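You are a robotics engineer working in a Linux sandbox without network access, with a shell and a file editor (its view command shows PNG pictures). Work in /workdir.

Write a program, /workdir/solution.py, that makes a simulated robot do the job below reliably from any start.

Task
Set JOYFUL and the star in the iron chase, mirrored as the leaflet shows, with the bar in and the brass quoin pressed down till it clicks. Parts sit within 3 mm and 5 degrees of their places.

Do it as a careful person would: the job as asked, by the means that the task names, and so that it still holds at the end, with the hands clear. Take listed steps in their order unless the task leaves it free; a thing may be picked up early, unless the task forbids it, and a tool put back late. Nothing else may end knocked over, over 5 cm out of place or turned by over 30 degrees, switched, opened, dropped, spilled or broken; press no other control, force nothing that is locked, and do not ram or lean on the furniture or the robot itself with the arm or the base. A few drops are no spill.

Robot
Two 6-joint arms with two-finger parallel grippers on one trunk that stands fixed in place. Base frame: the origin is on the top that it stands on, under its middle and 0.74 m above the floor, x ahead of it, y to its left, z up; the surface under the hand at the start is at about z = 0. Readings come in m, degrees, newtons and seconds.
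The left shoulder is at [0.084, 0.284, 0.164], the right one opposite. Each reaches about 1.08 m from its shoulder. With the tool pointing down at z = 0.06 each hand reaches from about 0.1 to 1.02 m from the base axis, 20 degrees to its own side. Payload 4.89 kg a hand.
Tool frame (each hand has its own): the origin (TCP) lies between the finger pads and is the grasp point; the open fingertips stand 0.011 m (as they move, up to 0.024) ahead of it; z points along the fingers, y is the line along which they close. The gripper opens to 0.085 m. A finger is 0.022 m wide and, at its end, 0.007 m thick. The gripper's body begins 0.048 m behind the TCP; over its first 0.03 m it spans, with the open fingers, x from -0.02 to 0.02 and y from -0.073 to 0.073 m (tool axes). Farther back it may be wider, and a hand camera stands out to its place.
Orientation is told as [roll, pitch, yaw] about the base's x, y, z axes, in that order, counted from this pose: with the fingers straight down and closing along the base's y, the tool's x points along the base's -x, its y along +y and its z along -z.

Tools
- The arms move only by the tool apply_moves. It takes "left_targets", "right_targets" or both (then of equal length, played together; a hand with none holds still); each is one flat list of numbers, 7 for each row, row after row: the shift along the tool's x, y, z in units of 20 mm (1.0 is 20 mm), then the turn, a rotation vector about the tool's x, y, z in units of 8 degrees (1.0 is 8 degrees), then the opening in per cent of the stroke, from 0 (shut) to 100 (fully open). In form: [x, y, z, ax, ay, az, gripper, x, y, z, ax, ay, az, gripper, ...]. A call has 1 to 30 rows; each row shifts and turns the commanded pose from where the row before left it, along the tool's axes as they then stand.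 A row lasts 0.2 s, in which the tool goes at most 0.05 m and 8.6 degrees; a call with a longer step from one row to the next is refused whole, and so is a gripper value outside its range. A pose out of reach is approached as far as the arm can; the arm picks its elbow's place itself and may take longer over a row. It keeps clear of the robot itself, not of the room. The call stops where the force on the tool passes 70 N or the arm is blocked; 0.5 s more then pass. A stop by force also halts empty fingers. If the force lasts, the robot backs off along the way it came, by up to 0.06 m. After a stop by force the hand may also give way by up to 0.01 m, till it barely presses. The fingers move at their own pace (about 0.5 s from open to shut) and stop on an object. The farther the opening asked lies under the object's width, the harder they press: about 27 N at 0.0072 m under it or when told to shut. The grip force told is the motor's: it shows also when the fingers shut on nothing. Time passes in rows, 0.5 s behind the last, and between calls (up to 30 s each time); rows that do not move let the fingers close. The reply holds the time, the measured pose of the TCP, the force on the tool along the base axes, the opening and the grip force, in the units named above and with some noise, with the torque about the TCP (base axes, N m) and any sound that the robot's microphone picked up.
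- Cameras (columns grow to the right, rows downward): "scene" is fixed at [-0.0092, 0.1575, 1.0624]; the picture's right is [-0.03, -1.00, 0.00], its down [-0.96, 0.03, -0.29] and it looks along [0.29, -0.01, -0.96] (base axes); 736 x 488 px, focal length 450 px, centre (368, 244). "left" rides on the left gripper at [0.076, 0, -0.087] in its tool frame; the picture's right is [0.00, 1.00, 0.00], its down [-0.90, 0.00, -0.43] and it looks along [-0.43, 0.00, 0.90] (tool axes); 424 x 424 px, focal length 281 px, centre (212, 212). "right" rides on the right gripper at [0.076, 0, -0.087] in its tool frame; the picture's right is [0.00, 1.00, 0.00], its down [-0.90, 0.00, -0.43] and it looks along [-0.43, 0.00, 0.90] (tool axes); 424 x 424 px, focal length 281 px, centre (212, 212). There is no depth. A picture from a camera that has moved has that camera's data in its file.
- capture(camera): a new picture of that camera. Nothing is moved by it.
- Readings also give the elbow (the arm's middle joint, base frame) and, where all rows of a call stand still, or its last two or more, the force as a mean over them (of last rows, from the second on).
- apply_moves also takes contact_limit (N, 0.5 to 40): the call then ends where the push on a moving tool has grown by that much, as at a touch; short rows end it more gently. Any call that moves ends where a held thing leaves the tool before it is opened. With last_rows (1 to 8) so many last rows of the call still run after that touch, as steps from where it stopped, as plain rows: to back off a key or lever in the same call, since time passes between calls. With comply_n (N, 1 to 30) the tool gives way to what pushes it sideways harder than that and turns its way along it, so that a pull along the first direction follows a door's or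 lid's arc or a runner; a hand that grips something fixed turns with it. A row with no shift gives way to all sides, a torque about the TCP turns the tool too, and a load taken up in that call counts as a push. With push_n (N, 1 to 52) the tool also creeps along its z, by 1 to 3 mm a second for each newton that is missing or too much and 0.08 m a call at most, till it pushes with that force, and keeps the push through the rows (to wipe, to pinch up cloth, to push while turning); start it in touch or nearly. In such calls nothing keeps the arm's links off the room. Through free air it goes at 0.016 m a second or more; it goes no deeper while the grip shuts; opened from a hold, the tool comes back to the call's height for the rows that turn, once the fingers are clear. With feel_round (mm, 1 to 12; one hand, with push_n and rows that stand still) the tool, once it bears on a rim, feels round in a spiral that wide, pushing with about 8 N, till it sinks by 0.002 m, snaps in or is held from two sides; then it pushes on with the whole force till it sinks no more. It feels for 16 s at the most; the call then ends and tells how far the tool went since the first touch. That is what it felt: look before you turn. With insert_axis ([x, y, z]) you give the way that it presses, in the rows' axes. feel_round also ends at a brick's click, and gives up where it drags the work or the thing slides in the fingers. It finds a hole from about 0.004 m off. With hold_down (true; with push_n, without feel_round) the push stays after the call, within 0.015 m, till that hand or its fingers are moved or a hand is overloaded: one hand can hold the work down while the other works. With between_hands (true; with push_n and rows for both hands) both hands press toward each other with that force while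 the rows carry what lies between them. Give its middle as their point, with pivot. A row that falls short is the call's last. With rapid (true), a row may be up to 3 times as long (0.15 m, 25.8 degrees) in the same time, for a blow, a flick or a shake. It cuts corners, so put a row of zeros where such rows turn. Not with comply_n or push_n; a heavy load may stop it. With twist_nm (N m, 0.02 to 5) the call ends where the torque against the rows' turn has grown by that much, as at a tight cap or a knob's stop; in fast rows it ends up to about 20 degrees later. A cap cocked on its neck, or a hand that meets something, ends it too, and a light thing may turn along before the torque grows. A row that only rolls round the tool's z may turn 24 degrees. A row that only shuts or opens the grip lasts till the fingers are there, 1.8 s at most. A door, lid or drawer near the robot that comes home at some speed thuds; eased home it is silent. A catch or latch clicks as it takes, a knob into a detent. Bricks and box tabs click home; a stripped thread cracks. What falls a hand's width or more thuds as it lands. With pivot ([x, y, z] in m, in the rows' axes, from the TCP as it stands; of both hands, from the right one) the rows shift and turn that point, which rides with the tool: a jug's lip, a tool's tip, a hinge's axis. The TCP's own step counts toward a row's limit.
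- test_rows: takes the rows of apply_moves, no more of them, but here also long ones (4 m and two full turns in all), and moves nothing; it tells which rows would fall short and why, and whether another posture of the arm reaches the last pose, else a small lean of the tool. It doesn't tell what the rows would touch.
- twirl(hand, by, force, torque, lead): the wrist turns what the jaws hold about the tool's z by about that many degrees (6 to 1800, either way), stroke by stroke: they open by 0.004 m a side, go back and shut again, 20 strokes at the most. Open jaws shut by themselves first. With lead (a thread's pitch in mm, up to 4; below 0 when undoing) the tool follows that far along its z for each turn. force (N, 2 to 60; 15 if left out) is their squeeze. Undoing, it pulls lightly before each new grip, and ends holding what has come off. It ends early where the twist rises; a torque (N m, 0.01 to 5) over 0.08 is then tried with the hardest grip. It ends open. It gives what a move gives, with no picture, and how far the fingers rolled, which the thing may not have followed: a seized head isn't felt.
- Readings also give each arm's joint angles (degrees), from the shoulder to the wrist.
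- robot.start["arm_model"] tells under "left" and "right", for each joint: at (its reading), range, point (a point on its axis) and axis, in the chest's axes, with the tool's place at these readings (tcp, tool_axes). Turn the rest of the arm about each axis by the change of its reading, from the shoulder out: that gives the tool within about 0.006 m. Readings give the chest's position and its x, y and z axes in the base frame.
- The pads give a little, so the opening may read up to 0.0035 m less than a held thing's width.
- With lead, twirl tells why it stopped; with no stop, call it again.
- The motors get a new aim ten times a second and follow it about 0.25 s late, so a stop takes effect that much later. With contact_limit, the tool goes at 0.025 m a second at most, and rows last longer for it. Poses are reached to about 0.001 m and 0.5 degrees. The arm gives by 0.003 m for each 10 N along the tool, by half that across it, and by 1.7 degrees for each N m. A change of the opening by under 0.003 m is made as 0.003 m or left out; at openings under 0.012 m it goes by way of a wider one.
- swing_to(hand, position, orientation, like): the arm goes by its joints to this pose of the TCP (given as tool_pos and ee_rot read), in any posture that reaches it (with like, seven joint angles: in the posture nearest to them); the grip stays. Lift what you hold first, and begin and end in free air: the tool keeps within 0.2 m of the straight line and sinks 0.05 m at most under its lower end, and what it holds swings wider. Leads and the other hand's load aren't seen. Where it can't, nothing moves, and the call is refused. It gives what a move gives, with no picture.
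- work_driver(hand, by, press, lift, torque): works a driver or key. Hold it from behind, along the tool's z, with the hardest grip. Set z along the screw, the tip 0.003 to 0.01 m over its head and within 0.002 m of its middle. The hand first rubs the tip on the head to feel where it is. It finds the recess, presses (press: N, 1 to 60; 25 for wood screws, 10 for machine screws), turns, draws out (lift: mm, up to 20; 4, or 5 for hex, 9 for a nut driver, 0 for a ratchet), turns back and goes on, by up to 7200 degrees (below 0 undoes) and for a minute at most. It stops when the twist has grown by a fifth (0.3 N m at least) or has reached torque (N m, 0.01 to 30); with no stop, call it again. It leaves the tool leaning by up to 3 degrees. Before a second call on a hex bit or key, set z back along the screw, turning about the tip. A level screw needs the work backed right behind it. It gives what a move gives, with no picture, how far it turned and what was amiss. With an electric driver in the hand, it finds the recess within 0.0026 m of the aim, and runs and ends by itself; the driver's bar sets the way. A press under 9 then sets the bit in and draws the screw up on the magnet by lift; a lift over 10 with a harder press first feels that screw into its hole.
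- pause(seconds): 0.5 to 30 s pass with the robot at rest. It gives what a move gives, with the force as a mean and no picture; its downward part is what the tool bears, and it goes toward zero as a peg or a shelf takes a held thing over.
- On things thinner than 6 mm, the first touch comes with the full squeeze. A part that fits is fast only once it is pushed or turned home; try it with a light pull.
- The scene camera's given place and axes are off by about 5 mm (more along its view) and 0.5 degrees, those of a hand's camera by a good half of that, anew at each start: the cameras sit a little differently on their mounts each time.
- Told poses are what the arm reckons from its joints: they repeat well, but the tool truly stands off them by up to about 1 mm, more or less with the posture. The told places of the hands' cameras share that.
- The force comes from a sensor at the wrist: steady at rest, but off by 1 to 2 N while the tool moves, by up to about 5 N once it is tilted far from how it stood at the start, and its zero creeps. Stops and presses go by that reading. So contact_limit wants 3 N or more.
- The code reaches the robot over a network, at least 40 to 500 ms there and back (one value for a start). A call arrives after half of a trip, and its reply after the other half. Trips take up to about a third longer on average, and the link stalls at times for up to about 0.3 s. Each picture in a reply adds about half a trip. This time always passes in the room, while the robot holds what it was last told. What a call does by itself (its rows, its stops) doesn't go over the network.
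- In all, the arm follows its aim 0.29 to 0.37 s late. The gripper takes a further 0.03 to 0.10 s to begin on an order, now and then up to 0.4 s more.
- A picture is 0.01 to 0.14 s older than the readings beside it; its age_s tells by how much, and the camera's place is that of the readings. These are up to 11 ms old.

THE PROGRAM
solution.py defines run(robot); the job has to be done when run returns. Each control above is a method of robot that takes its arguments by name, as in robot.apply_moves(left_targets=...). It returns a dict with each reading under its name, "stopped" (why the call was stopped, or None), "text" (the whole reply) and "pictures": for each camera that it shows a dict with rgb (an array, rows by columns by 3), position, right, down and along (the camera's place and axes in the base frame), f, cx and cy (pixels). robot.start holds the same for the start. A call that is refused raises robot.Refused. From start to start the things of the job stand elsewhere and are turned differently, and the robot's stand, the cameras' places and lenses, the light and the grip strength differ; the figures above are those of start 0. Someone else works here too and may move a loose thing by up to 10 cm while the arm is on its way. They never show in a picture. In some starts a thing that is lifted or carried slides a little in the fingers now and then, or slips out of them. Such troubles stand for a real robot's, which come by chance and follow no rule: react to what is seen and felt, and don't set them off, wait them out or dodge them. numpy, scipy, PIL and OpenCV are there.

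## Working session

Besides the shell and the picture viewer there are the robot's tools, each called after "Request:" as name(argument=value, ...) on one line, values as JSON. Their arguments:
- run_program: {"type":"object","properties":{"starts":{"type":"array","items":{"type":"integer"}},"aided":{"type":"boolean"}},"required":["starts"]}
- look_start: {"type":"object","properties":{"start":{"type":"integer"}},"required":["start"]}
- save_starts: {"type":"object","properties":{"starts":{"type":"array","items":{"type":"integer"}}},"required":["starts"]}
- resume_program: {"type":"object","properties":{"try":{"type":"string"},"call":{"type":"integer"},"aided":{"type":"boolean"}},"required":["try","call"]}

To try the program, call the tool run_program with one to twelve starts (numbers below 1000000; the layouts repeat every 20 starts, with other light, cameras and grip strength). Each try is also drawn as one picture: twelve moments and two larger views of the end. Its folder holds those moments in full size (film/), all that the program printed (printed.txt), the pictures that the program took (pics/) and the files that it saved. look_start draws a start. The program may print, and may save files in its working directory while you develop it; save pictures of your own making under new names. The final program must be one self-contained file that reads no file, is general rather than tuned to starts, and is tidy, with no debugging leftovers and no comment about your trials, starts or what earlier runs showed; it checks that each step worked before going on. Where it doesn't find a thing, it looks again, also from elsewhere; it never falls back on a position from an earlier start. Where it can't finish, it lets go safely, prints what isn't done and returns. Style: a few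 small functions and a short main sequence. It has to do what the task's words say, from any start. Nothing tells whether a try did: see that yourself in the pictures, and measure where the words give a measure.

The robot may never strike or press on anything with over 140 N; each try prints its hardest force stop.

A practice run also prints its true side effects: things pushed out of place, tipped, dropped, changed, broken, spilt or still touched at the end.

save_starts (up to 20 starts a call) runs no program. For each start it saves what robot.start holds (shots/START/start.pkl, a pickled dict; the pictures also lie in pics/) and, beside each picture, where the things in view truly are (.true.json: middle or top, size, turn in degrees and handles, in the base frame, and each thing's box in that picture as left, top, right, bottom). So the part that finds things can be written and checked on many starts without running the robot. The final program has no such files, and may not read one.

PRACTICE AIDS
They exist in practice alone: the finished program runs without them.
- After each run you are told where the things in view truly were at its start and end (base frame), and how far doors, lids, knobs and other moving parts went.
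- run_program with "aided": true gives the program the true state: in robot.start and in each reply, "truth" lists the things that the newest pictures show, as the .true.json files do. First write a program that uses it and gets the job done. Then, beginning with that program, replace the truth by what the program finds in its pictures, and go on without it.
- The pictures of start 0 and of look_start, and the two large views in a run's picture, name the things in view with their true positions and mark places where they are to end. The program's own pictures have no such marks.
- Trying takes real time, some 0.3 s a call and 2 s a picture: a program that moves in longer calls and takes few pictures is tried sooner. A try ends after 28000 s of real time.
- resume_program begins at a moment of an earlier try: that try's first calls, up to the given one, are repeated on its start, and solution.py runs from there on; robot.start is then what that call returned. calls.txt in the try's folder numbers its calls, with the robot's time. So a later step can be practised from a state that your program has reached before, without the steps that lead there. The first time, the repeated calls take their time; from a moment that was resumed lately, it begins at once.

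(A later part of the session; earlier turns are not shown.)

View /workdir/tmp/s0.png

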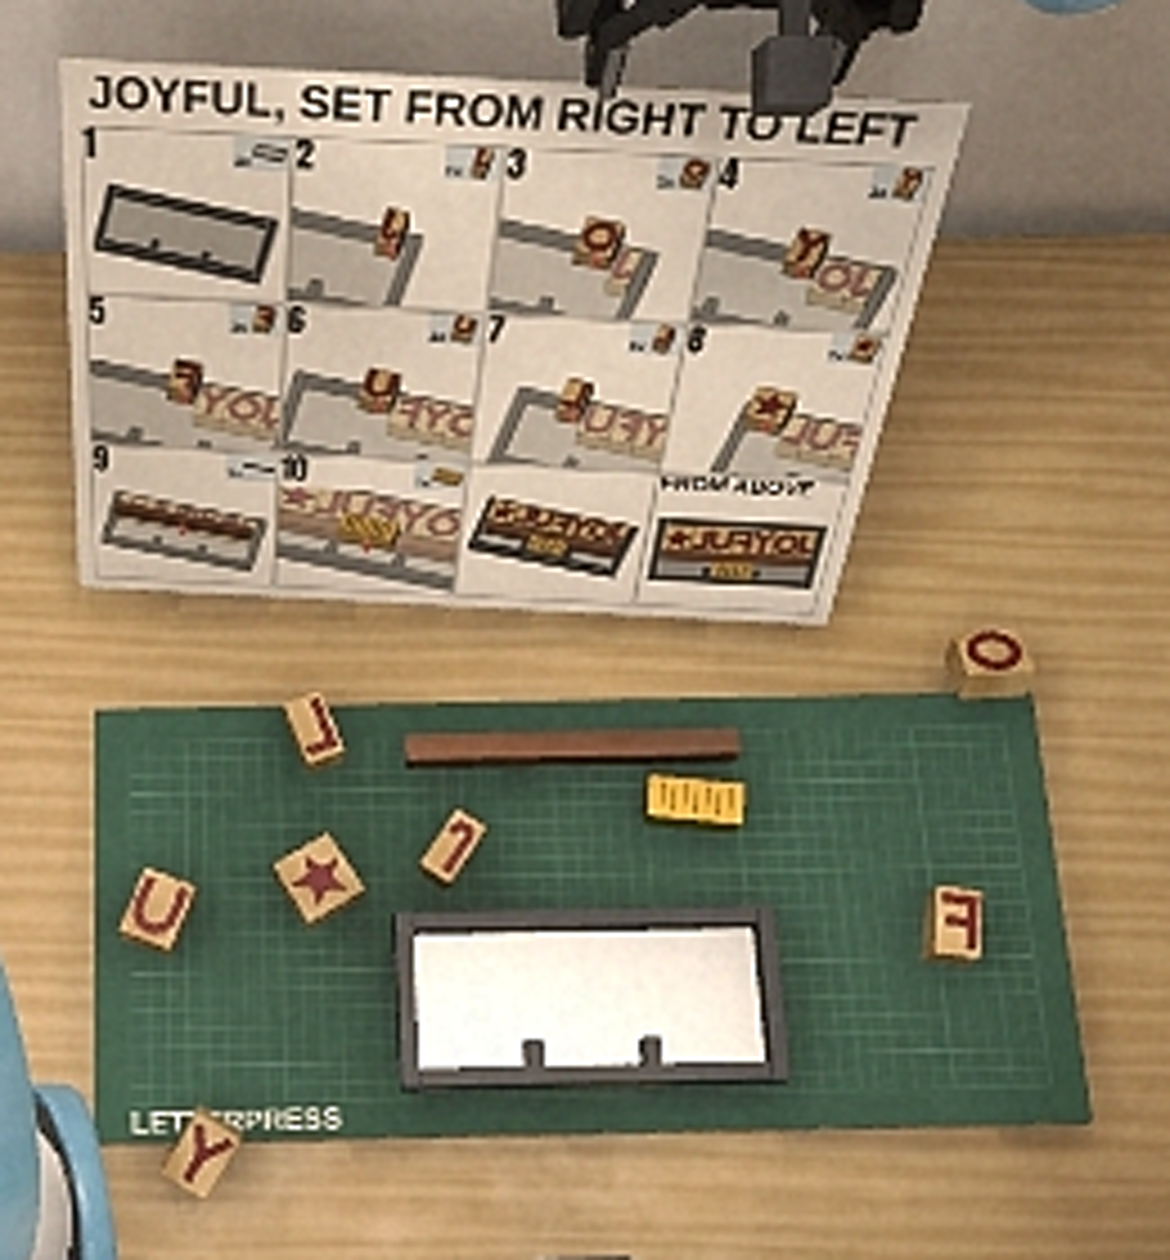

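View /workdir/tmp/all.png

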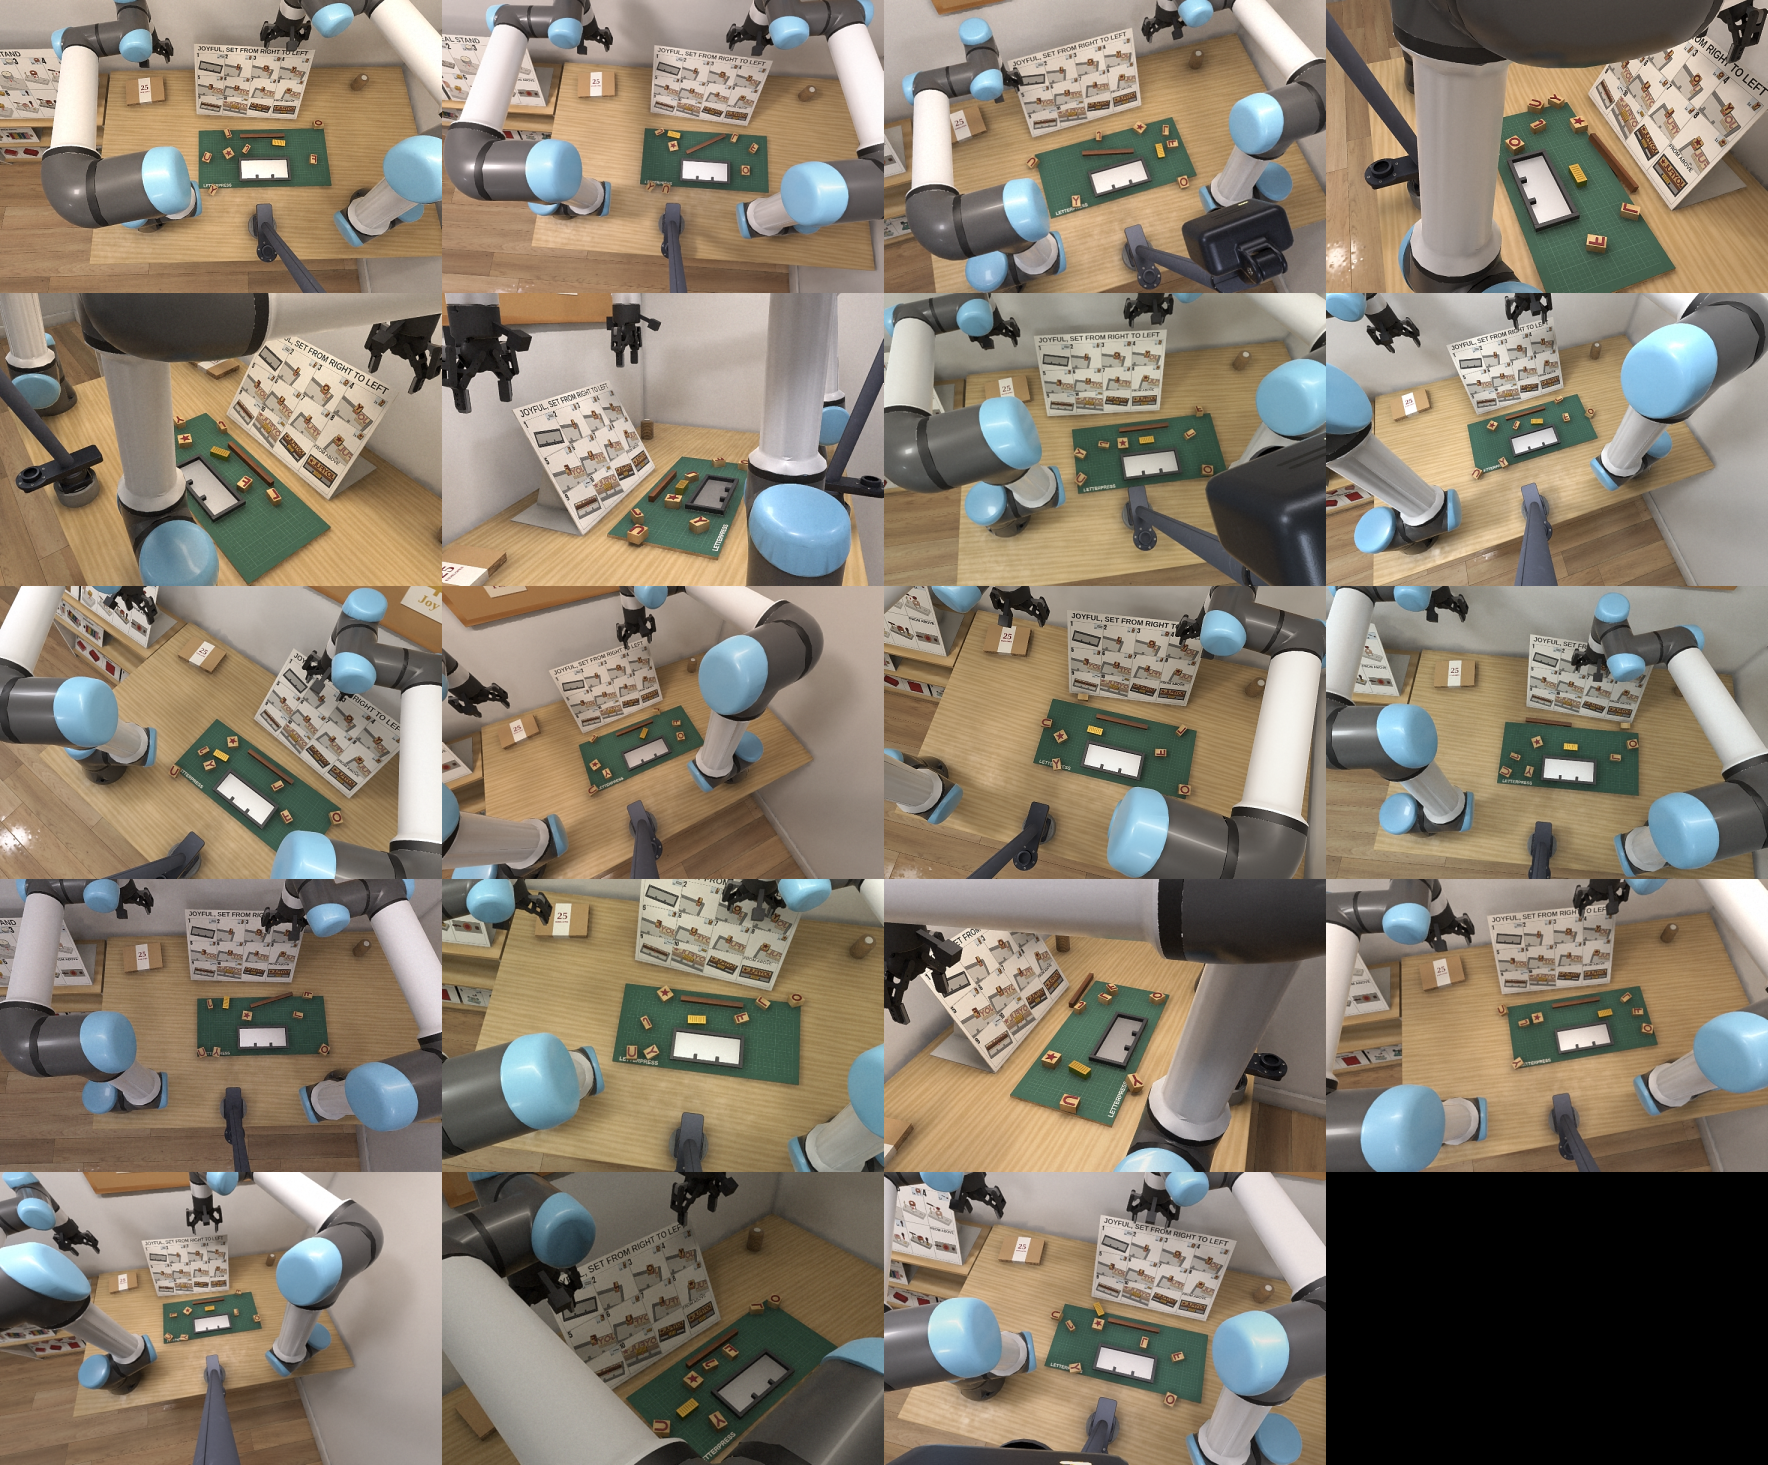

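```bash
cd /workdir; python3 -c "
import json
d=json.load(open('shots/3/pics/000_scene.true.json'))
for t in d['things']: print(t)
"
mkdir -p dev; cat > dev/lib0.py <<'EOF'
import numpy as np, pickle, json
from scipy.spatial.transform import Rotation as Rot
R0=np.diag([-1.,1,-1])
def ori(roll=0,pitch=0,yaw=0): return Rot.from_euler('xyz',[roll,pitch,yaw],degrees=True).as_matrix()@R0
class Arm:
    def __init__(s,robot,side):
        s.r=robot;s.side=side;s.upd(robot.start);s.grip=100
    def upd(s,rep):
        s.rep=rep;s.p=np.array(rep[s.side+'_tool_pos']);s.R=ori(*rep[s.side+'_ee_rot'])
    def rows(s,p,R,grip,step=.04,turn=8):
        n=int(max(1,np.ceil(np.linalg.norm(p-s.p)/step),np.ceil(np.degrees(Rot.from_matrix(s.R.T@R).magnitude())/turn)))
        rv=Rot.from_matrix(s.R.T@R).as_rotvec()/n
        out=[];Rc=s.R
        for i in range(n):
            out+=[list(Rc.T@(p-s.p)/n/.02)+list(np.degrees(rv)/8)+[grip]]
            Rc=Rc@Rot.from_rotvec(rv).as_matrix()
        return out
    def go(s,p,R=None,grip=None,step=.04,turn=8,**k):
        if grip is not None: s.grip=grip
        rows=s.rows(np.array(p,float),s.R if R is None else R,s.grip,step,turn)
        for i in range(0,len(rows),30):
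            rep=s.r.apply_moves(**{s.side+'_targets':[float(x) for r in rows[i:i+30] for x in r]},**k);s.upd(rep)
        print(s.side,'go',np.round(p,4),'->',s.p,rep[s.side+'_ee_rot'],'F',rep[s.side+'_contact_force'],'gap',rep[s.side+'_finger_gap'],rep[s.side+'_grip_force'],rep['stopped'],'t',rep['time'])
        return rep
    def cap(s):
        rep=s.r.capture(camera=s.side);return rep
EOF
cat dev/lib0.py > solution.py; cat >> solution.py <<'EOF'
def run(robot):
    print(robot.start.keys()); print(robot.start['truth'])
    a=Arm(robot,'right');b=Arm(robot,'left')
    c=np.array([.265,-.075,0])
    rep=a.go([.40,-.1,.33]); print(rep['text']); print(rep.keys(), rep['pictures'].keys())
    a.go([.34,-.1,.30],ori(0,25,0)); rep=a.cap(); print(rep['text'],rep.keys(), rep['pictures'].keys())
    a.go([.34,-.075,.15],ori(0,25,0)); a.cap()
    a.go([.29,-.075,.08],ori(0,25,0)); rep=a.cap(); print(rep['truth'])
    a.go([.29,-.075,.07],ori(0,0,0)); a.cap()
    a.go([.265,-.075,.06],ori(0,0,90)); a.cap()
    a.go([.265,-.075,.06],ori(0,0,0))
    a.go([.40,-.16,.12],ori(0,-25,0)); a.cap()
    a.go([.45,-.2,.08],ori(0,-25,0)); a.cap()
    a.go([.45,-.1,.08],ori(0,-25,0)); a.cap()
    a.go([.45,0,.08],ori(0,-25,0)); a.cap()
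    a.go([.4,-.1,.2],ori(0,0,0))
    robot.capture(camera='scene')
EOF
```

```text
{'name': 'letter j block', 'centre': [0.274, 0.106, 0.02], 'size': [0.018, 0.036, 0.023], 'yaw': 106.0, 'tilt': 0, 'foot_top_z': [0.008, 0.031], 'box': [340, 198, 367, 225]}
{'name': 'letter o block', 'centre': [0.201, 0.064, 0.02], 'size': [0.03, 0.036, 0.023], 'yaw': -163.0, 'tilt': 0, 'foot_top_z': [0.008, 0.031], 'box': [299, 226, 332, 259]}
{'name': 'letter y block', 'centre': [0.352, 0.183, 0.02], 'size': [0.026, 0.036, 0.023], 'yaw': 31.0, 'tilt': 0, 'foot_top_z': [0.008, 0.031], 'box': [370, 156, 398, 183]}
{'name': 'letter f block', 'centre': [0.266, -0.243, 0.02], 'size': [0.023, 0.036, 0.023], 'yaw': -121.0, 'tilt': 0, 'foot_top_z': [0.008, 0.031], 'box': [433, 390, 468, 422]}
{'name': 'letter u block', 'centre': [0.295, 0.182, 0.02], 'size': [0.028, 0.036, 0.023], 'yaw': 47.0, 'tilt': 0, 'foot_top_z': [0.008, 0.031], 'box': [336, 165, 364, 191]}
{'name': 'letter l block', 'centre': [0.362, -0.2, 0.02], 'size': [0.02, 0.036, 0.023], 'yaw': -128.0, 'tilt': 0, 'foot_top_z': [0.008, 0.031], 'box': [489, 338, 524, 368]}
{'name': 'star block', 'centre': [0.371, 0.078, 0.02], 'size': [0.034, 0.036, 0.023], 'yaw': -180.0, 'tilt': 0, 'foot_top_z': [0.008, 0.031], 'box': [406, 193, 437, 223]}
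{'name': 'spacing bar', 'centre': [0.394, -0.059, 0.014], 'size': [0.18, 0.014, 0.018], 'yaw': 97.0, 'tilt': 20, 'foot_top_z': [0.0, 0.029], 'box': [437, 222, 522, 321]}
{'name': 'brass quoin', 'centre': [0.301, -0.075, 0.019], 'size': [0.05, 0.022, 0.021], 'yaw': -90.0, 'tilt': 0, 'foot_top_z': [0.008, 0.029], 'box': [404, 273, 435, 313]}
{'name': 'greeting in type leaflet', 'centre': [0.548, -0.009, 0.133], 'size': [0.42, 0.193, 0.265], 'yaw': -90.0, 'tilt': 0, 'foot_top_z': [0.0, 0.265], 'box': [437, 59, 736, 352]}
{'name': 'envelope pack', 'centre': [0.57, 0.415, 0.01], 'size': [0.162, 0.114, 0.02], 'yaw': -83.0, 'tilt': 0, 'foot_top_z': [0.0, 0.02]}
{'name': 'letterpress board', 'centre': [0.265, -0.075, 0.004], 'size': [0.52, 0.24, 0.008], 'yaw': -90.0, 'tilt': 0, 'foot_top_z': [0.0, 0.008], 'box': [286, 170, 583, 488]}
{'name': 'iron chase', 'centre': [0.215, -0.075, 0.017], 'size': [0.201, 0.093, 0.017], 'yaw': -90.0, 'tilt': 0, 'foot_top_z': [0.008, 0.025], 'box': [301, 247, 423, 388]}
```

Request:
run_program(starts=[7], aided=true)

```text
start 7: the program ran to its end; ended at 22 s after 22 calls; force stops 0; side effects: none; picture: runs/003_start7/film.png
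truly, at the start (base frame, m): letter j block middle [0.353, -0.021, 0.02], turned -129.0 degrees; letter o block middle [0.316, -0.346, 0.017], turned -137.0 degrees; letter y block middle [0.208, 0.071, 0.02], turned -74.0 degrees; letter f block middle [0.322, -0.236, 0.02], turned 85.0 degrees; letter u block middle [0.197, 0.179, 0.02], turned 46.0 degrees; letter l block middle [0.42, -0.236, 0.02], turned -167.0 degrees; star block middle [0.384, 0.077, 0.02], turned -134.0 degrees; spacing bar middle [0.403, -0.075, 0.017], turned -90.0 degrees; brass quoin middle [0.343, -0.11, 0.019], turned -107.0 degrees; greeting in type leaflet middle [0.577, -0.072, 0.133], turned -87.0 degrees; envelope pack middle [0.62, 0.415, 0.01], turned -83.0 degrees; letterpress board middle [0.315, -0.075, 0.004], turned -90.0 degrees; iron chase middle [0.265, -0.075, 0.017], turned -90.0 degrees
truly, at the end (base frame, m): letter j block middle [0.353, -0.021, 0.02], turned -129.0 degrees; letter o block middle [0.316, -0.346, 0.017], turned -137.0 degrees; letter y block middle [0.208, 0.071, 0.02], turned -74.0 degrees; letter f block middle [0.322, -0.236, 0.02], turned 85.0 degrees; letter u block middle [0.197, 0.179, 0.02], turned 46.0 degrees; letter l block middle [0.42, -0.236, 0.02], turned -167.0 degrees; star block middle [0.384, 0.077, 0.02], turned -134.0 degrees; spacing bar middle [0.403, -0.075, 0.017], turned -90.0 degrees; brass quoin middle [0.343, -0.11, 0.019], turned -107.0 degrees; greeting in type leaflet middle [0.577, -0.072, 0.133], turned -87.0 degrees; letterpress board middle [0.315, -0.075, 0.004], turned -90.0 degrees; iron chase middle [0.265, -0.075, 0.017], turned -90.0 degrees; envelope pack middle [0.62, 0.415, 0.01], turned -83.0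 degrees
': -74.0, 'tilt': 0, 'foot_top_z': [0.008, 0.031]}, {'name': 'letter f block', 'centre': [0.322, -0.236, 0.02], 'size': [0.023, 0.036, 0.023], 'yaw': 85.0, 'tilt': 0, 'foot_top_z': [0.008, 0.031]}, {'name': 'letter u block', 'centre': [0.197, 0.179, 0.02], 'size': [0.028, 0.036, 0.023], 'yaw': 46.0, 'tilt': 0, 'foot_top_z': [0.008, 0.031]}, {'name': 'letter l block', 'centre': [0.42, -0.236, 0.02], 'size': [0.02, 0.036, 0.023], 'yaw': -167.0, 'tilt': 0, 'foot_top_z': [0.008, 0.031]}, {'name': 'star block', 'centre': [0.384, 0.077, 0.02], 'size': [0.034, 0.036, 0.023], 'yaw': -134.0, 'tilt': 0, 'foot_top_z': [0.008, 0.031]}, {'name': 'spacing bar', 'centre': [0.403, -0.075, 0.017], 'size': [0.18, 0.014, 0.018], 'yaw': -90.0, 'tilt': 0, 'foot_top_z': [0.008, 0.026]}, {'name': 'brass quoin', 'centre': [0.343, -0.11, 0.019], 'size': [0.05, 0.022, 0.021], 'yaw': -107.0, 'tilt': 0, 'foot_top_z': [0.008, 0.029]}, {'name': 'iron chase', 'centre': [0.265, -0.075, 0.017], 'size': [0.201, 0.093, 0.017], 'yaw': -90.0, 'tilt': 0, 'foot_top_z': [0.008, 0.025]}, {'name': 'letterpress board', 'centre': [0.315, -0.075, 0.004], 'size': [0.52, 0.24, 0.008], 'yaw': -90.0, 'tilt': 0, 'foot_top_z': [0.0, 0.008]}, {'name': 'greeting in type leaflet', 'centre': [0.577, -0.072, 0.133], 'size': [0.42, 0.193, 0.265], 'yaw': -87.0, 'tilt': 0, 'foot_top_z': [0.0, 0.265]}, {'name': 'envelope pack', 'centre': [0.62, 0.415, 0.01], 'size': [0.162, 0.114, 0.02], 'yaw': -83.0, 'tilt': 0, 'foot_top_z': [0.0, 0.02]}]
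right go [ 0.29  -0.075  0.07 ] -> [ 0.2898 -0.0752  0.07  ] [-0.1, -0.4, -0.1] F [-0.2, -0.4, -0.1] gap 0.0852 0.0 None t 7.8
right go [ 0.265 -0.075  0.06 ] -> [ 0.265  -0.075   0.0599] [0.0, -0.3, 90.2] F [0.4, -0.1, 0.3] gap 0.0852 0.1 None t 11.0
right go [ 0.265 -0.075  0.06 ] -> [ 0.2651 -0.075   0.0596] [0.0, 0.2, -0.2] F [0.3, -0.3, -0.2] gap 0.0852 0.0 None t 14.2
right go [ 0.4  -0.16  0.12] -> [ 0.4003 -0.1596  0.1214] [-0.3, -25.1, 0.2] F [-2.6, 0.1, -1.4] gap 0.0852 0.0 None t 16.0
right go [ 0.45 -0.2   0.08] -> [ 0.4497 -0.2001  0.0797] [0.3, -24.9, 0.0] F [-2.6, 0.3, -1.4] gap 0.0852 0.0 None t 17.2
right go [ 0.45 -0.1   0.08] -> [ 0.4502 -0.0995  0.0792] [-0.3, -25.0, -0.1] F [-2.4, -0.3, -1.8] gap 0.0852 0.0 None t 18.6
right go [0.45 0.   0.08] -> [ 4.5e-01 -3.0e-04  8.0e-02] [-0.3, -24.9, -0.1] F [-2.4, -0.2, -1.8] gap 0.0852 0.1 None t 20.1
right go [ 0.4 -0.1  0.2] -> [ 0.3995 -0.1007  0.1994] [0.4, -0.4, 0.3] F [0.0, 0.0, -0.3] gap 0.0852 0.1 None t 21.9
```

```bash
cd /workdir; ls runs/003_start7 runs/003_start7/pics; cat runs/003_start7/calls.txt | cut -c1-200; cut -c1-600 runs/003_start7/printed.txt
```

```text
runs/003_start7:
calls.txt
film
film.png
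pics
printed.txt
solution.py

runs/003_start7/pics:
000_left.json
000_left.png
000_right.json
000_right.png
000_scene.json
000_scene.png
003_right.json
003_right.png
005_right.json
005_right.png
008_right.json
008_right.png
010_right.json
010_right.png
012_right.json
012_right.png
016_right.json
016_right.png
018_right.json
018_right.png
020_right.json
020_right.png
023_right.json
023_right.png
025_scene.json
025_scene.png
1 1.5 s apply_moves
2 3.0 s apply_moves
3 3.1 s capture
4 4.7 s apply_moves
5 4.8 s capture
6 6.1 s apply_moves
7 6.2 s capture
8 7.8 s apply_moves
9 7.8 s capture
10 11.0 s apply_moves
11 11.1 s capture
12 14.2 s apply_moves
13 16.0 s apply_moves
14 16.0 s capture
15 17.2 s apply_moves
16 17.3 s capture
17 18.6 s apply_moves
18 18.7 s capture
19 20.1 s apply_moves
20 20.1 s capture
21 21.9 s apply_moves
22 22.0 s capture
dict_keys(['stopped', 'text', 'time', 'left_tool_pos', 'left_ee_rot', 'left_contact_force', 'left_wrist_torque', 'left_finger_gap', 'left_grip_force', 'left_joint angles', 'left_elbow', 'right_tool_pos', 'right_ee_rot', 'right_contact_force', 'right_wrist_torque', 'right_finger_gap', 'right_grip_force', 'right_joint angles', 'right_elbow', 'chest position', 'chest axes', 'head pan, tilt', 'truth', 'pictures', 'arm_model'])
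[{'name': 'letter j block', 'centre': [0.353, -0.021, 0.02], 'size': [0.018, 0.036, 0.023], 'yaw': -129.0, 'tilt': 0, 'foot_top_z': [0.008, 0.031]}, {'name': 'letter o block', 'centre': [0.316, -0.346, 0.017], 'size': [0.03, 0.036, 0.023], 'yaw': -137.0, 'tilt': 15, 'foot_top_z': [0.0, 0.035]}, {'name': 'letter y block', 'centre': [0.208, 0.071, 0.02], 'size': [0.026, 0.036, 0.023], 'yaw': -74.0, 'tilt': 0, 'foot_top_z': [0.008, 0.031]}, {'name': 'letter f block', 'centre': [0.322, -0.236, 0.02], 'size': [0.023, 0.036, 0.023], 'yaw': 85.0, 'tilt': 0, 'foot_top_z': [0.008, 0.031]}, {'name': 'le
right go [ 0.4  -0.1   0.33] -> [ 0.4001 -0.1     0.33  ] [0.0, -0.2, -0.2] F [0.1, -0.2, 0.2] gap 0.0852 0.1 None t 1.5
time: 1.5
left_tool_pos: [0.6678, 0.286, 0.2625]
left_ee_rot: [0.0, 0.0, -0.1]
left_contact_force: [0.1, -0.1, 0.0]
left_wrist_torque: [0.01, 0.01, 0.0]
left_finger_gap: 0.0852
left_grip_force: 0.1
left_joint angles: [0.0, 16.6, 0.0, 83.2, 99.8, 90.0, -0.1]
left_elbow: [0.1822, 0.413, 0.5712]
right_tool_pos: [0.4001, -0.1, 0.33]
right_ee_rot: [0.0, -0.2, -0.2]
right_contact_force: [0.1, -0.2, 0.2]
right_wrist_torque: [0.05, 0.01, 0.01]
right_finger_gap: 0.0852
right_grip_force: 0.1
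right_joint angles: [26.6, -6.1, 0.0, 98.3, 92.3, 90.1, 26.8]
right_elbow: [0.0161, -0.434, 0.5873]
right joints allow a turn about the tool's z of: [140.0, -200.0]
chest position: [-0.0001, -0.0, 0.1639]
chest axes: [[1.0, 0.0, 0.0], [0.0, 1.0, 0.0], [0.0, 0.0, 1.0]]
head pan, tilt: [-18.2, 65.6]
dict_keys(['stopped', 'text', 'time', 'left_tool_pos', 'left_ee_rot', 'left_contact_force', 'left_wrist_torque', 'left_finger_gap', 'left_grip_force', 'left_joint angles', 'left_elbow', 'right_tool_pos', 'right_ee_rot', 'right_contact_force', 'right_wrist_torque', 'right_finger_gap', 'right_grip_force', 'right_joint angles', 'right_elbow', "right joints allow a turn about the tool's z of", 'chest position', 'chest axes', 'head pan, tilt', 'truth', 'pictures']) dict_keys([])
right go [ 0.34 -0.1   0.3 ] -> [ 0.34   -0.0997  0.3006] [0.0, 24.9, -0.2] F [2.7, -0.3, 1.2] gap 0.0852 0.0 None t 3.0
taken dict_keys(['stopped', 'text', 'taken', 'truth', 'pictures']) dict_keys(['right'])
right go [ 0.34  -0.075  0.15 ] -> [ 0.3393 -0.0747  0.1499] [0.3, 25.3, 0.6] F [3.2, -0.6, 1.7] gap 0.0852 0.0 None t 4.7
right go [ 0.29  -0.075  0.08 ] -> [ 0.2898 -0.0753  0.0802] [-0.2, 25.2, -0.2] F [2.8, -0.4, 1.5] gap 0.0852 0.0 None t 6.1
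[{'name': 'letter j block', 'centre': [0.353, -0.021, 0.02], 'size': [0.018, 0.036, 0.023], 'yaw': -129.0, 'tilt': 0, 'foot_top_z': [0.008, 0.031]}, {'name': 'letter o block', 'centre': [0.316, -0.346, 0.017], 'size': [0.03, 0.036, 0.023], 'yaw': -137.0, 'tilt': 15, 'foot_top_z': [0.0, 0.035]}, {'name': 'letter y block', 'centre': [0.208, 0.071, 0.02], 'size': [0.026, 0.036, 0.023], 'yaw': -74.0, 'tilt': 0, 'foot_top_z': [0.008, 0.031]}, {'name': 'letter f block', 'centre': [0.322, -0.236, 0.02], 'size': [0.023, 0.036, 0.023], 'yaw': 85.0, 'tilt': 0, 'foot_top_z': [0.008, 0.031]}, {'name': 'le
right go [ 0.29  -0.075  0.07 ] -> [ 0.2898 -0.0752  0.07  ] [-0.1, -0.4, -0.1] F [-0.2, -0.4, -0.1] gap 0.0852 0.0 None t 7.8
right go [ 0.265 -0.075  0.06 ] -> [ 0.265  -0.075   0.0599] [0.0, -0.3, 90.2] F [0.4, -0.1, 0.3] gap 0.0852 0.1 None t 11.0
right go [ 0.265 -0.075  0.06 ] -> [ 0.2651 -0.075   0.0596] [0.0, 0.2, -0.2] F [0.3, -0.3, -0.2] gap 0.0852 0.0 None t 14.2
right go [ 0.4  -0.16  0.12] -> [ 0.4003 -0.1596  0.1214] [-0.3, -25.1, 0.2] F [-2.6, 0.1, -1.4] gap 0.0852 0.0 None t 16.0
right go [ 0.45 -0.2   0.08] -> [ 0.4497 -0.2001  0.0797] [0.3, -24.9, 0.0] F [-2.6, 0.3, -1.4] gap 0.0852 0.0 None t 17.2
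right go [ 0.45 -0.1   0.08] -> [ 0.4502 -0.0995  0.0792] [-0.3, -25.0, -0.1] F [-2.4, -0.3, -1.8] gap 0.0852 0.0 None t 18.6
right go [0.45 0.   0.08] -> [ 4.5e-01 -3.0e-04  8.0e-02] [-0.3, -24.9, -0.1] F [-2.4, -0.2, -1.8] gap 0.0852 0.1 None t 20.1
right go [ 0.4 -0.1  0.2] -> [ 0.3995 -0.1007  0.1994] [0.4, -0.4, 0.3] F [0.0, 0.0, -0.3] gap 0.0852 0.1 None t 21.9
```

View /workdir/runs/003_start7/film.png

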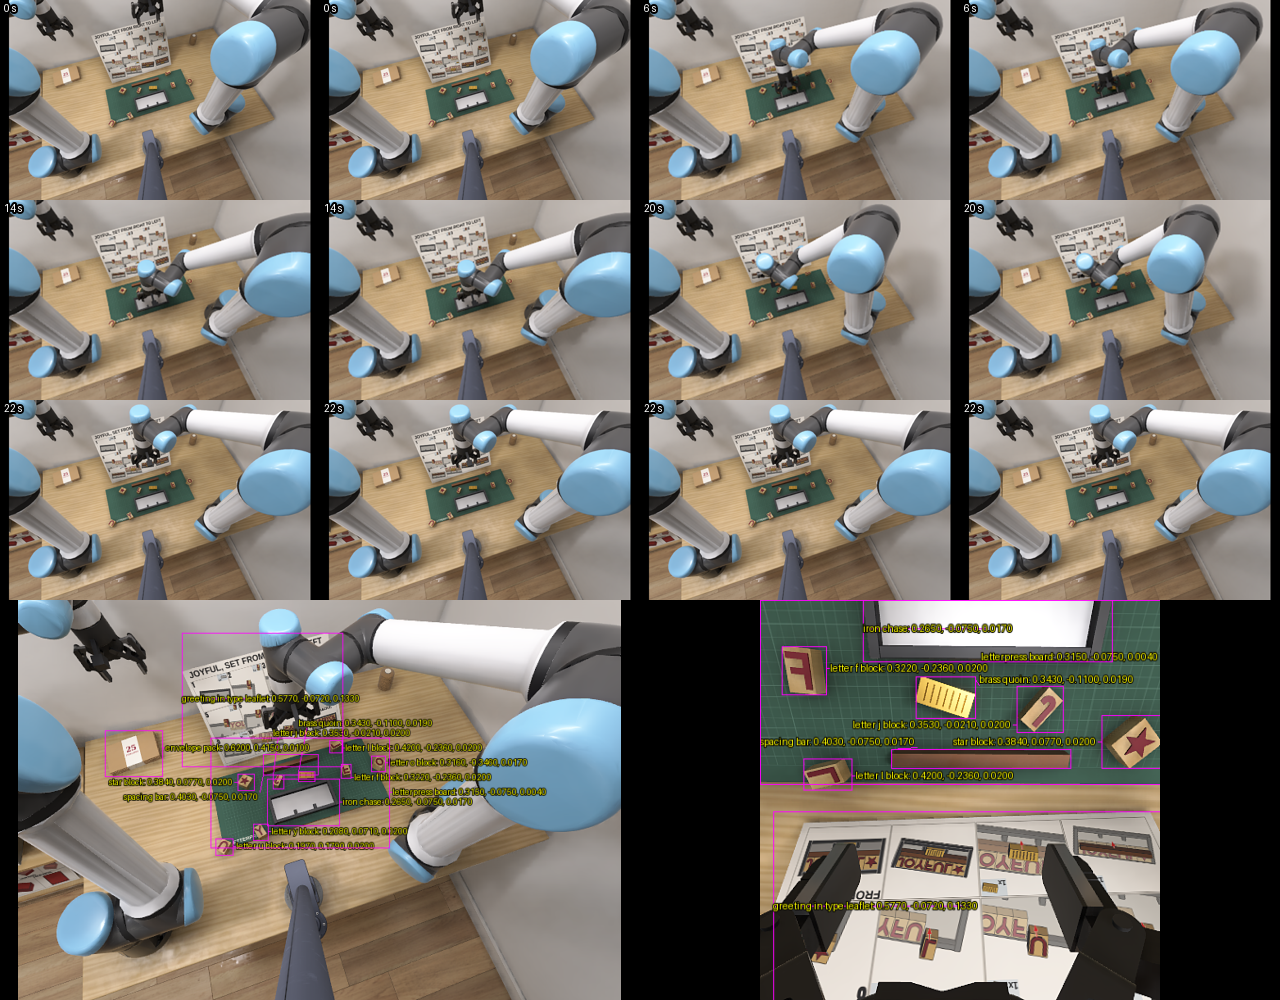

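```bash
cd /workdir; cat > dev/mont.py <<'EOF'
import sys,cv2,numpy as np
out=sys.argv[1];cols=int(sys.argv[2]);sc=float(sys.argv[3]);fs=sys.argv[4:]
ims=[]
for f in fs:
    i=cv2.imread(f)
    if i.shape[0]==424: i=i[::-1,::-1].copy()
    i=cv2.resize(i,None,fx=sc,fy=sc,interpolation=cv2.INTER_CUBIC if sc>1 else cv2.INTER_AREA)
    cv2.putText(i,f.split('/')[-1][:-4],(3,14),0,.45,(0,255,255),1);ims.append(i)
h=max(i.shape[0] for i in ims);w=max(i.shape[1] for i in ims)
ims=[cv2.copyMakeBorder(i,0,h-i.shape[0],0,w-i.shape[1],0) for i in ims]
while len(ims)%cols: ims.append(ims[0]*0)
cv2.imwrite(out,np.vstack([np.hstack(ims[r:r+cols]) for r in range(0,len(ims),cols)]))
EOF
P=runs/003_start7/pics; python3 dev/mont.py tmp/a.png 3 1.3 $P/003_right.png $P/005_right.png $P/008_right.png $P/010_right.png $P/012_right.png $P/016_right.png;  python3 dev/mont.py tmp/b.png 2 2 $P/018_right.png $P/020_right.png
```

```text
(no output)
```

View /workdir/tmp/a.png

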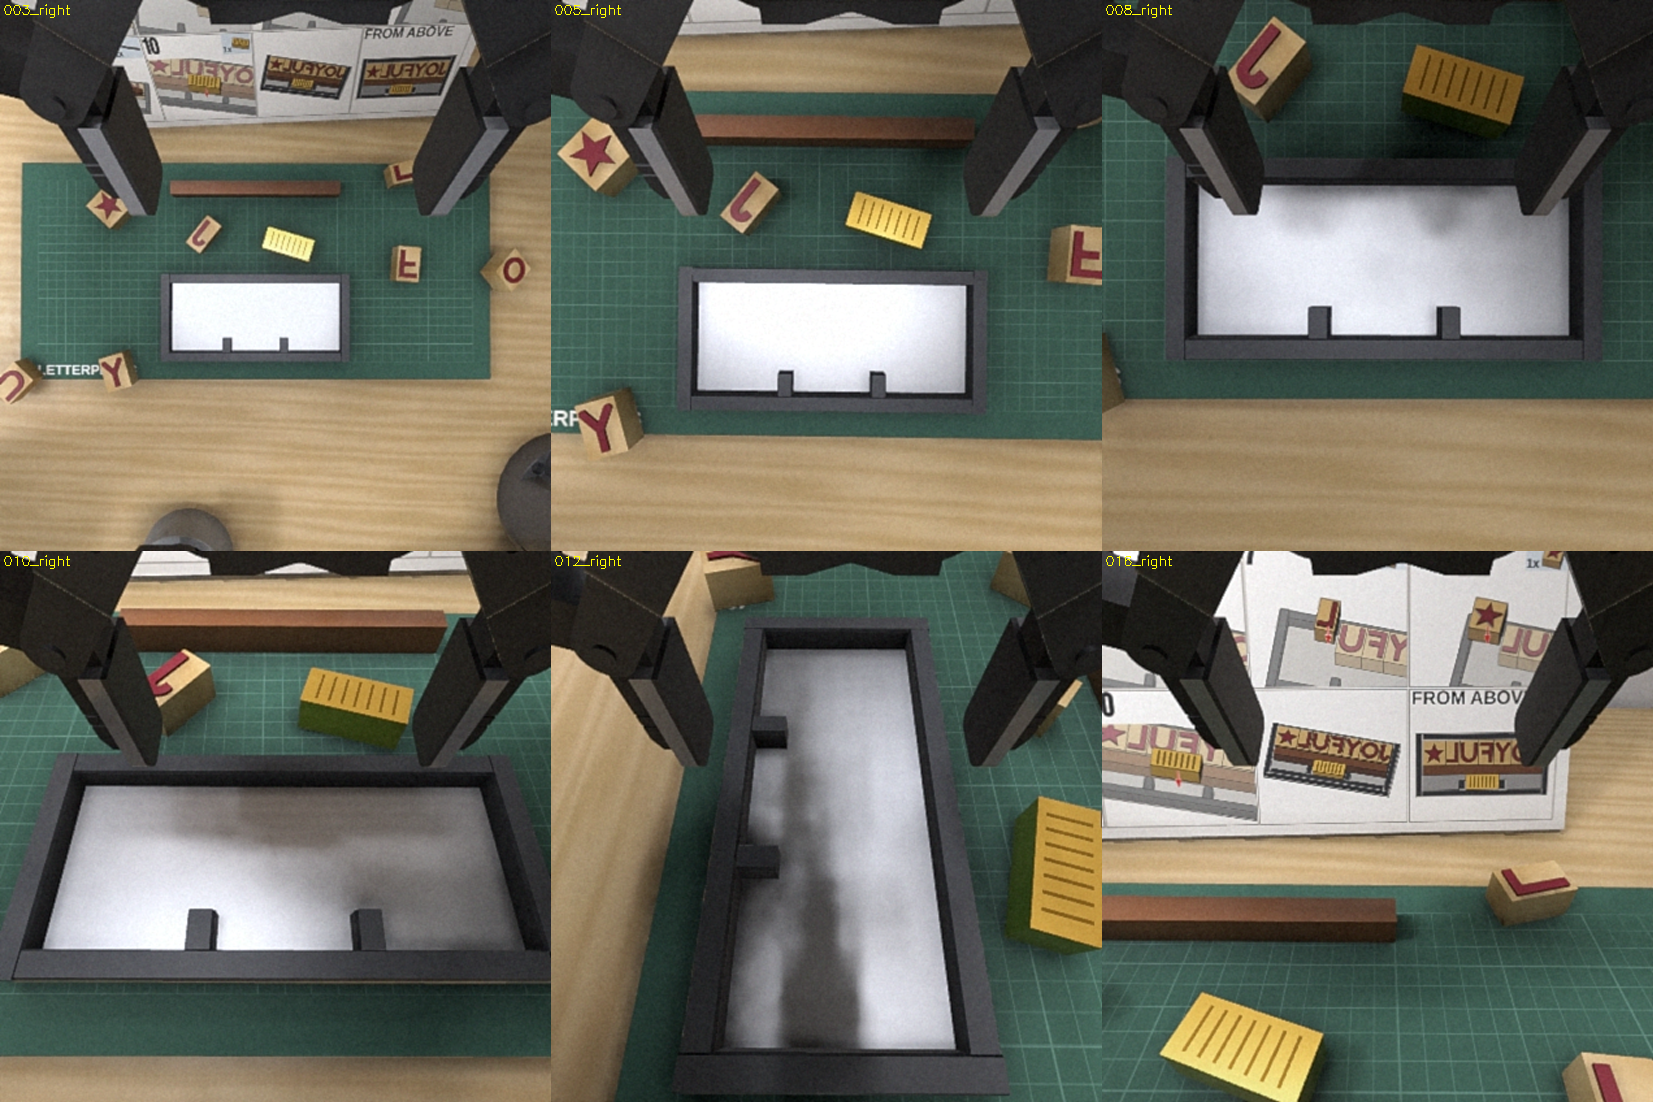

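View /workdir/tmp/b.png

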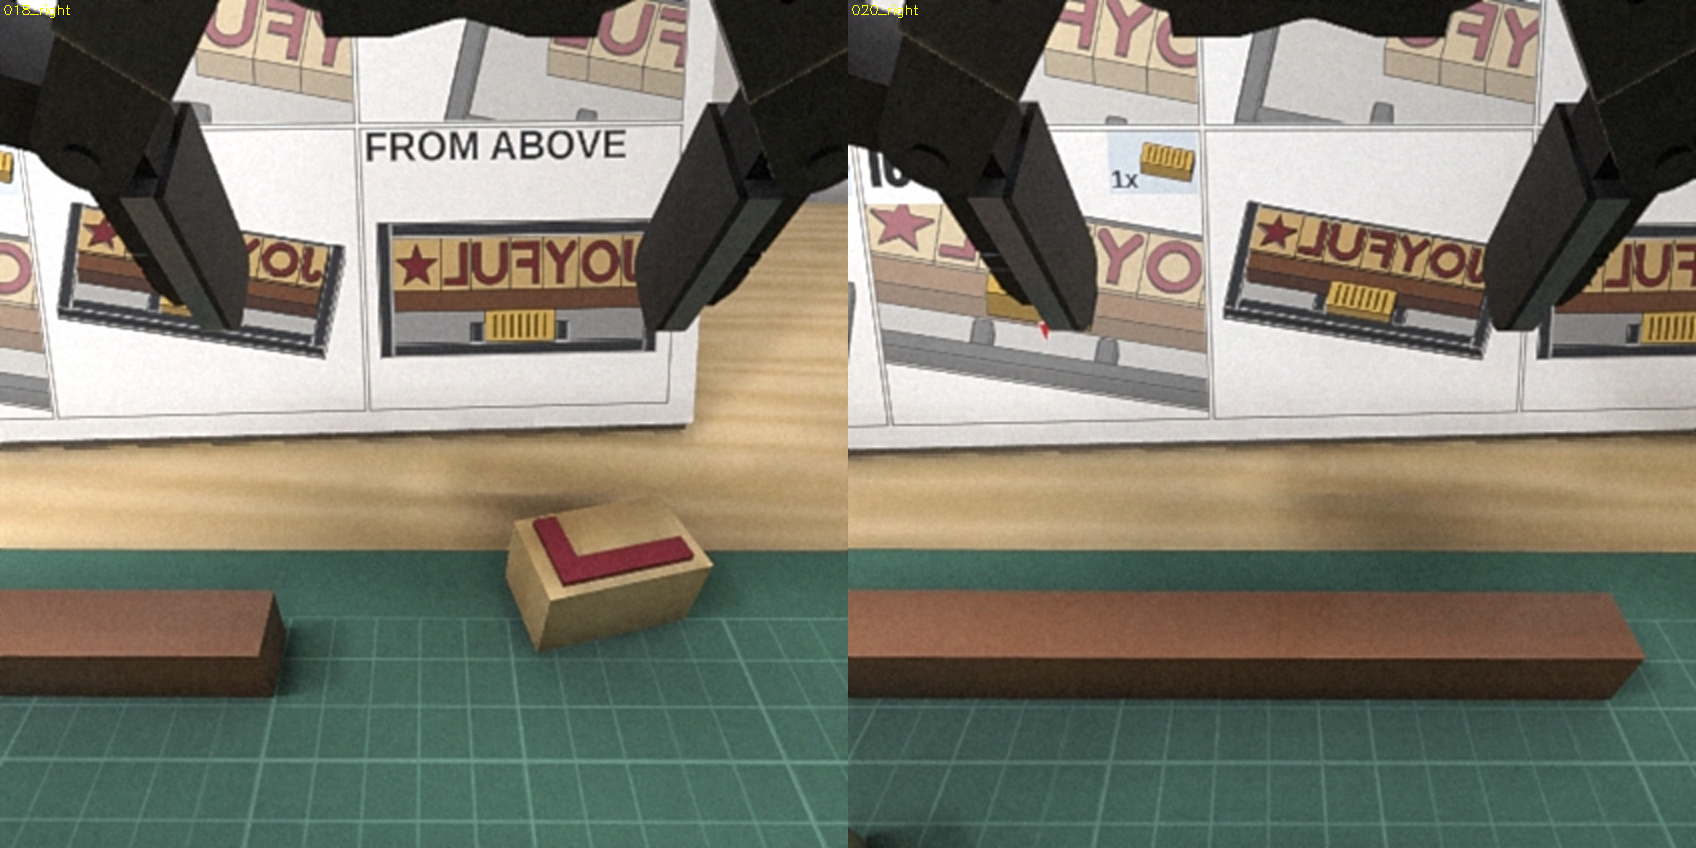

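```bash
cd /workdir; cat dev/lib0.py > solution.py; cat >> solution.py <<'EOF'
def run(robot):
    T={t['name']:t for t in robot.start['truth']}
    r=Arm(robot,'right');l=Arm(robot,'left')
    r.go([r.p[0],r.p[1],.37]);l.go([l.p[0],l.p[1],.37])
    l.go([.42,.5,.37])
    r.go([.38,-.08,.37]); r.go([.33,-.08,.33],ori(0,25,0));rep=r.cap()
    T.update({t['name']:t for t in rep['truth']})
    c=np.array(T['iron chase']['centre'])
    def look(a,target,dist,R):
        cam=np.array([.076,0,-.087]);al=np.array([-.431,0,.902])
        p=np.array(target)-R@(cam+al*dist)
        a.go(p,R);a.go(p,R);rep=a.cap()
    for a in (r,l):
        a.go([c[0]+.03,c[1],.25],ori(0,0,0))
        look(a,c,.19,ori(0,25,0))
        look(a,c,.19,ori(0,0,0))
        look(a,c,.19,ori(0,0,90))
        look(a,c,.19,Rot.from_euler('z',90,degrees=True).as_matrix()@ori(0,25,0))
        look(a,c,.19,ori(0,0,0))
        look(a,c,.19,ori(0,0,-90))
        look(a,c,.19,Rot.from_euler('z',-90,degrees=True).as_matrix()@ori(0,25,0))
        look(a,c,.3,ori(0,10,0))
        a.go([c[0],c[1],.08],ori(0,0,0))
        for g in (100,60,42,20,0):
            a.go(a.p,grip=g);a.go(a.p);a.cap()
        if a is r:
            for n,t in T.items():
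                if 'block' in n or 'quoin' in n or 'bar' in n:
                    if np.hypot(t['centre'][0]-.06,t['centre'][1]+.42)<.26: continue
                    a.go([a.p[0],a.p[1],.12],grip=100)
                    look(a,t['centre'],.16,ori(0,0,0))
                    look(a,t['centre'],.16,ori(0,25,0))
        a.go([c[0]+.03,c[1],.35],ori(0,0,0),grip=100)
        a.go([.42,-.5 if a is r else .5,.37])
    robot.capture(camera='scene')
EOF
```

```text
(no output)
```

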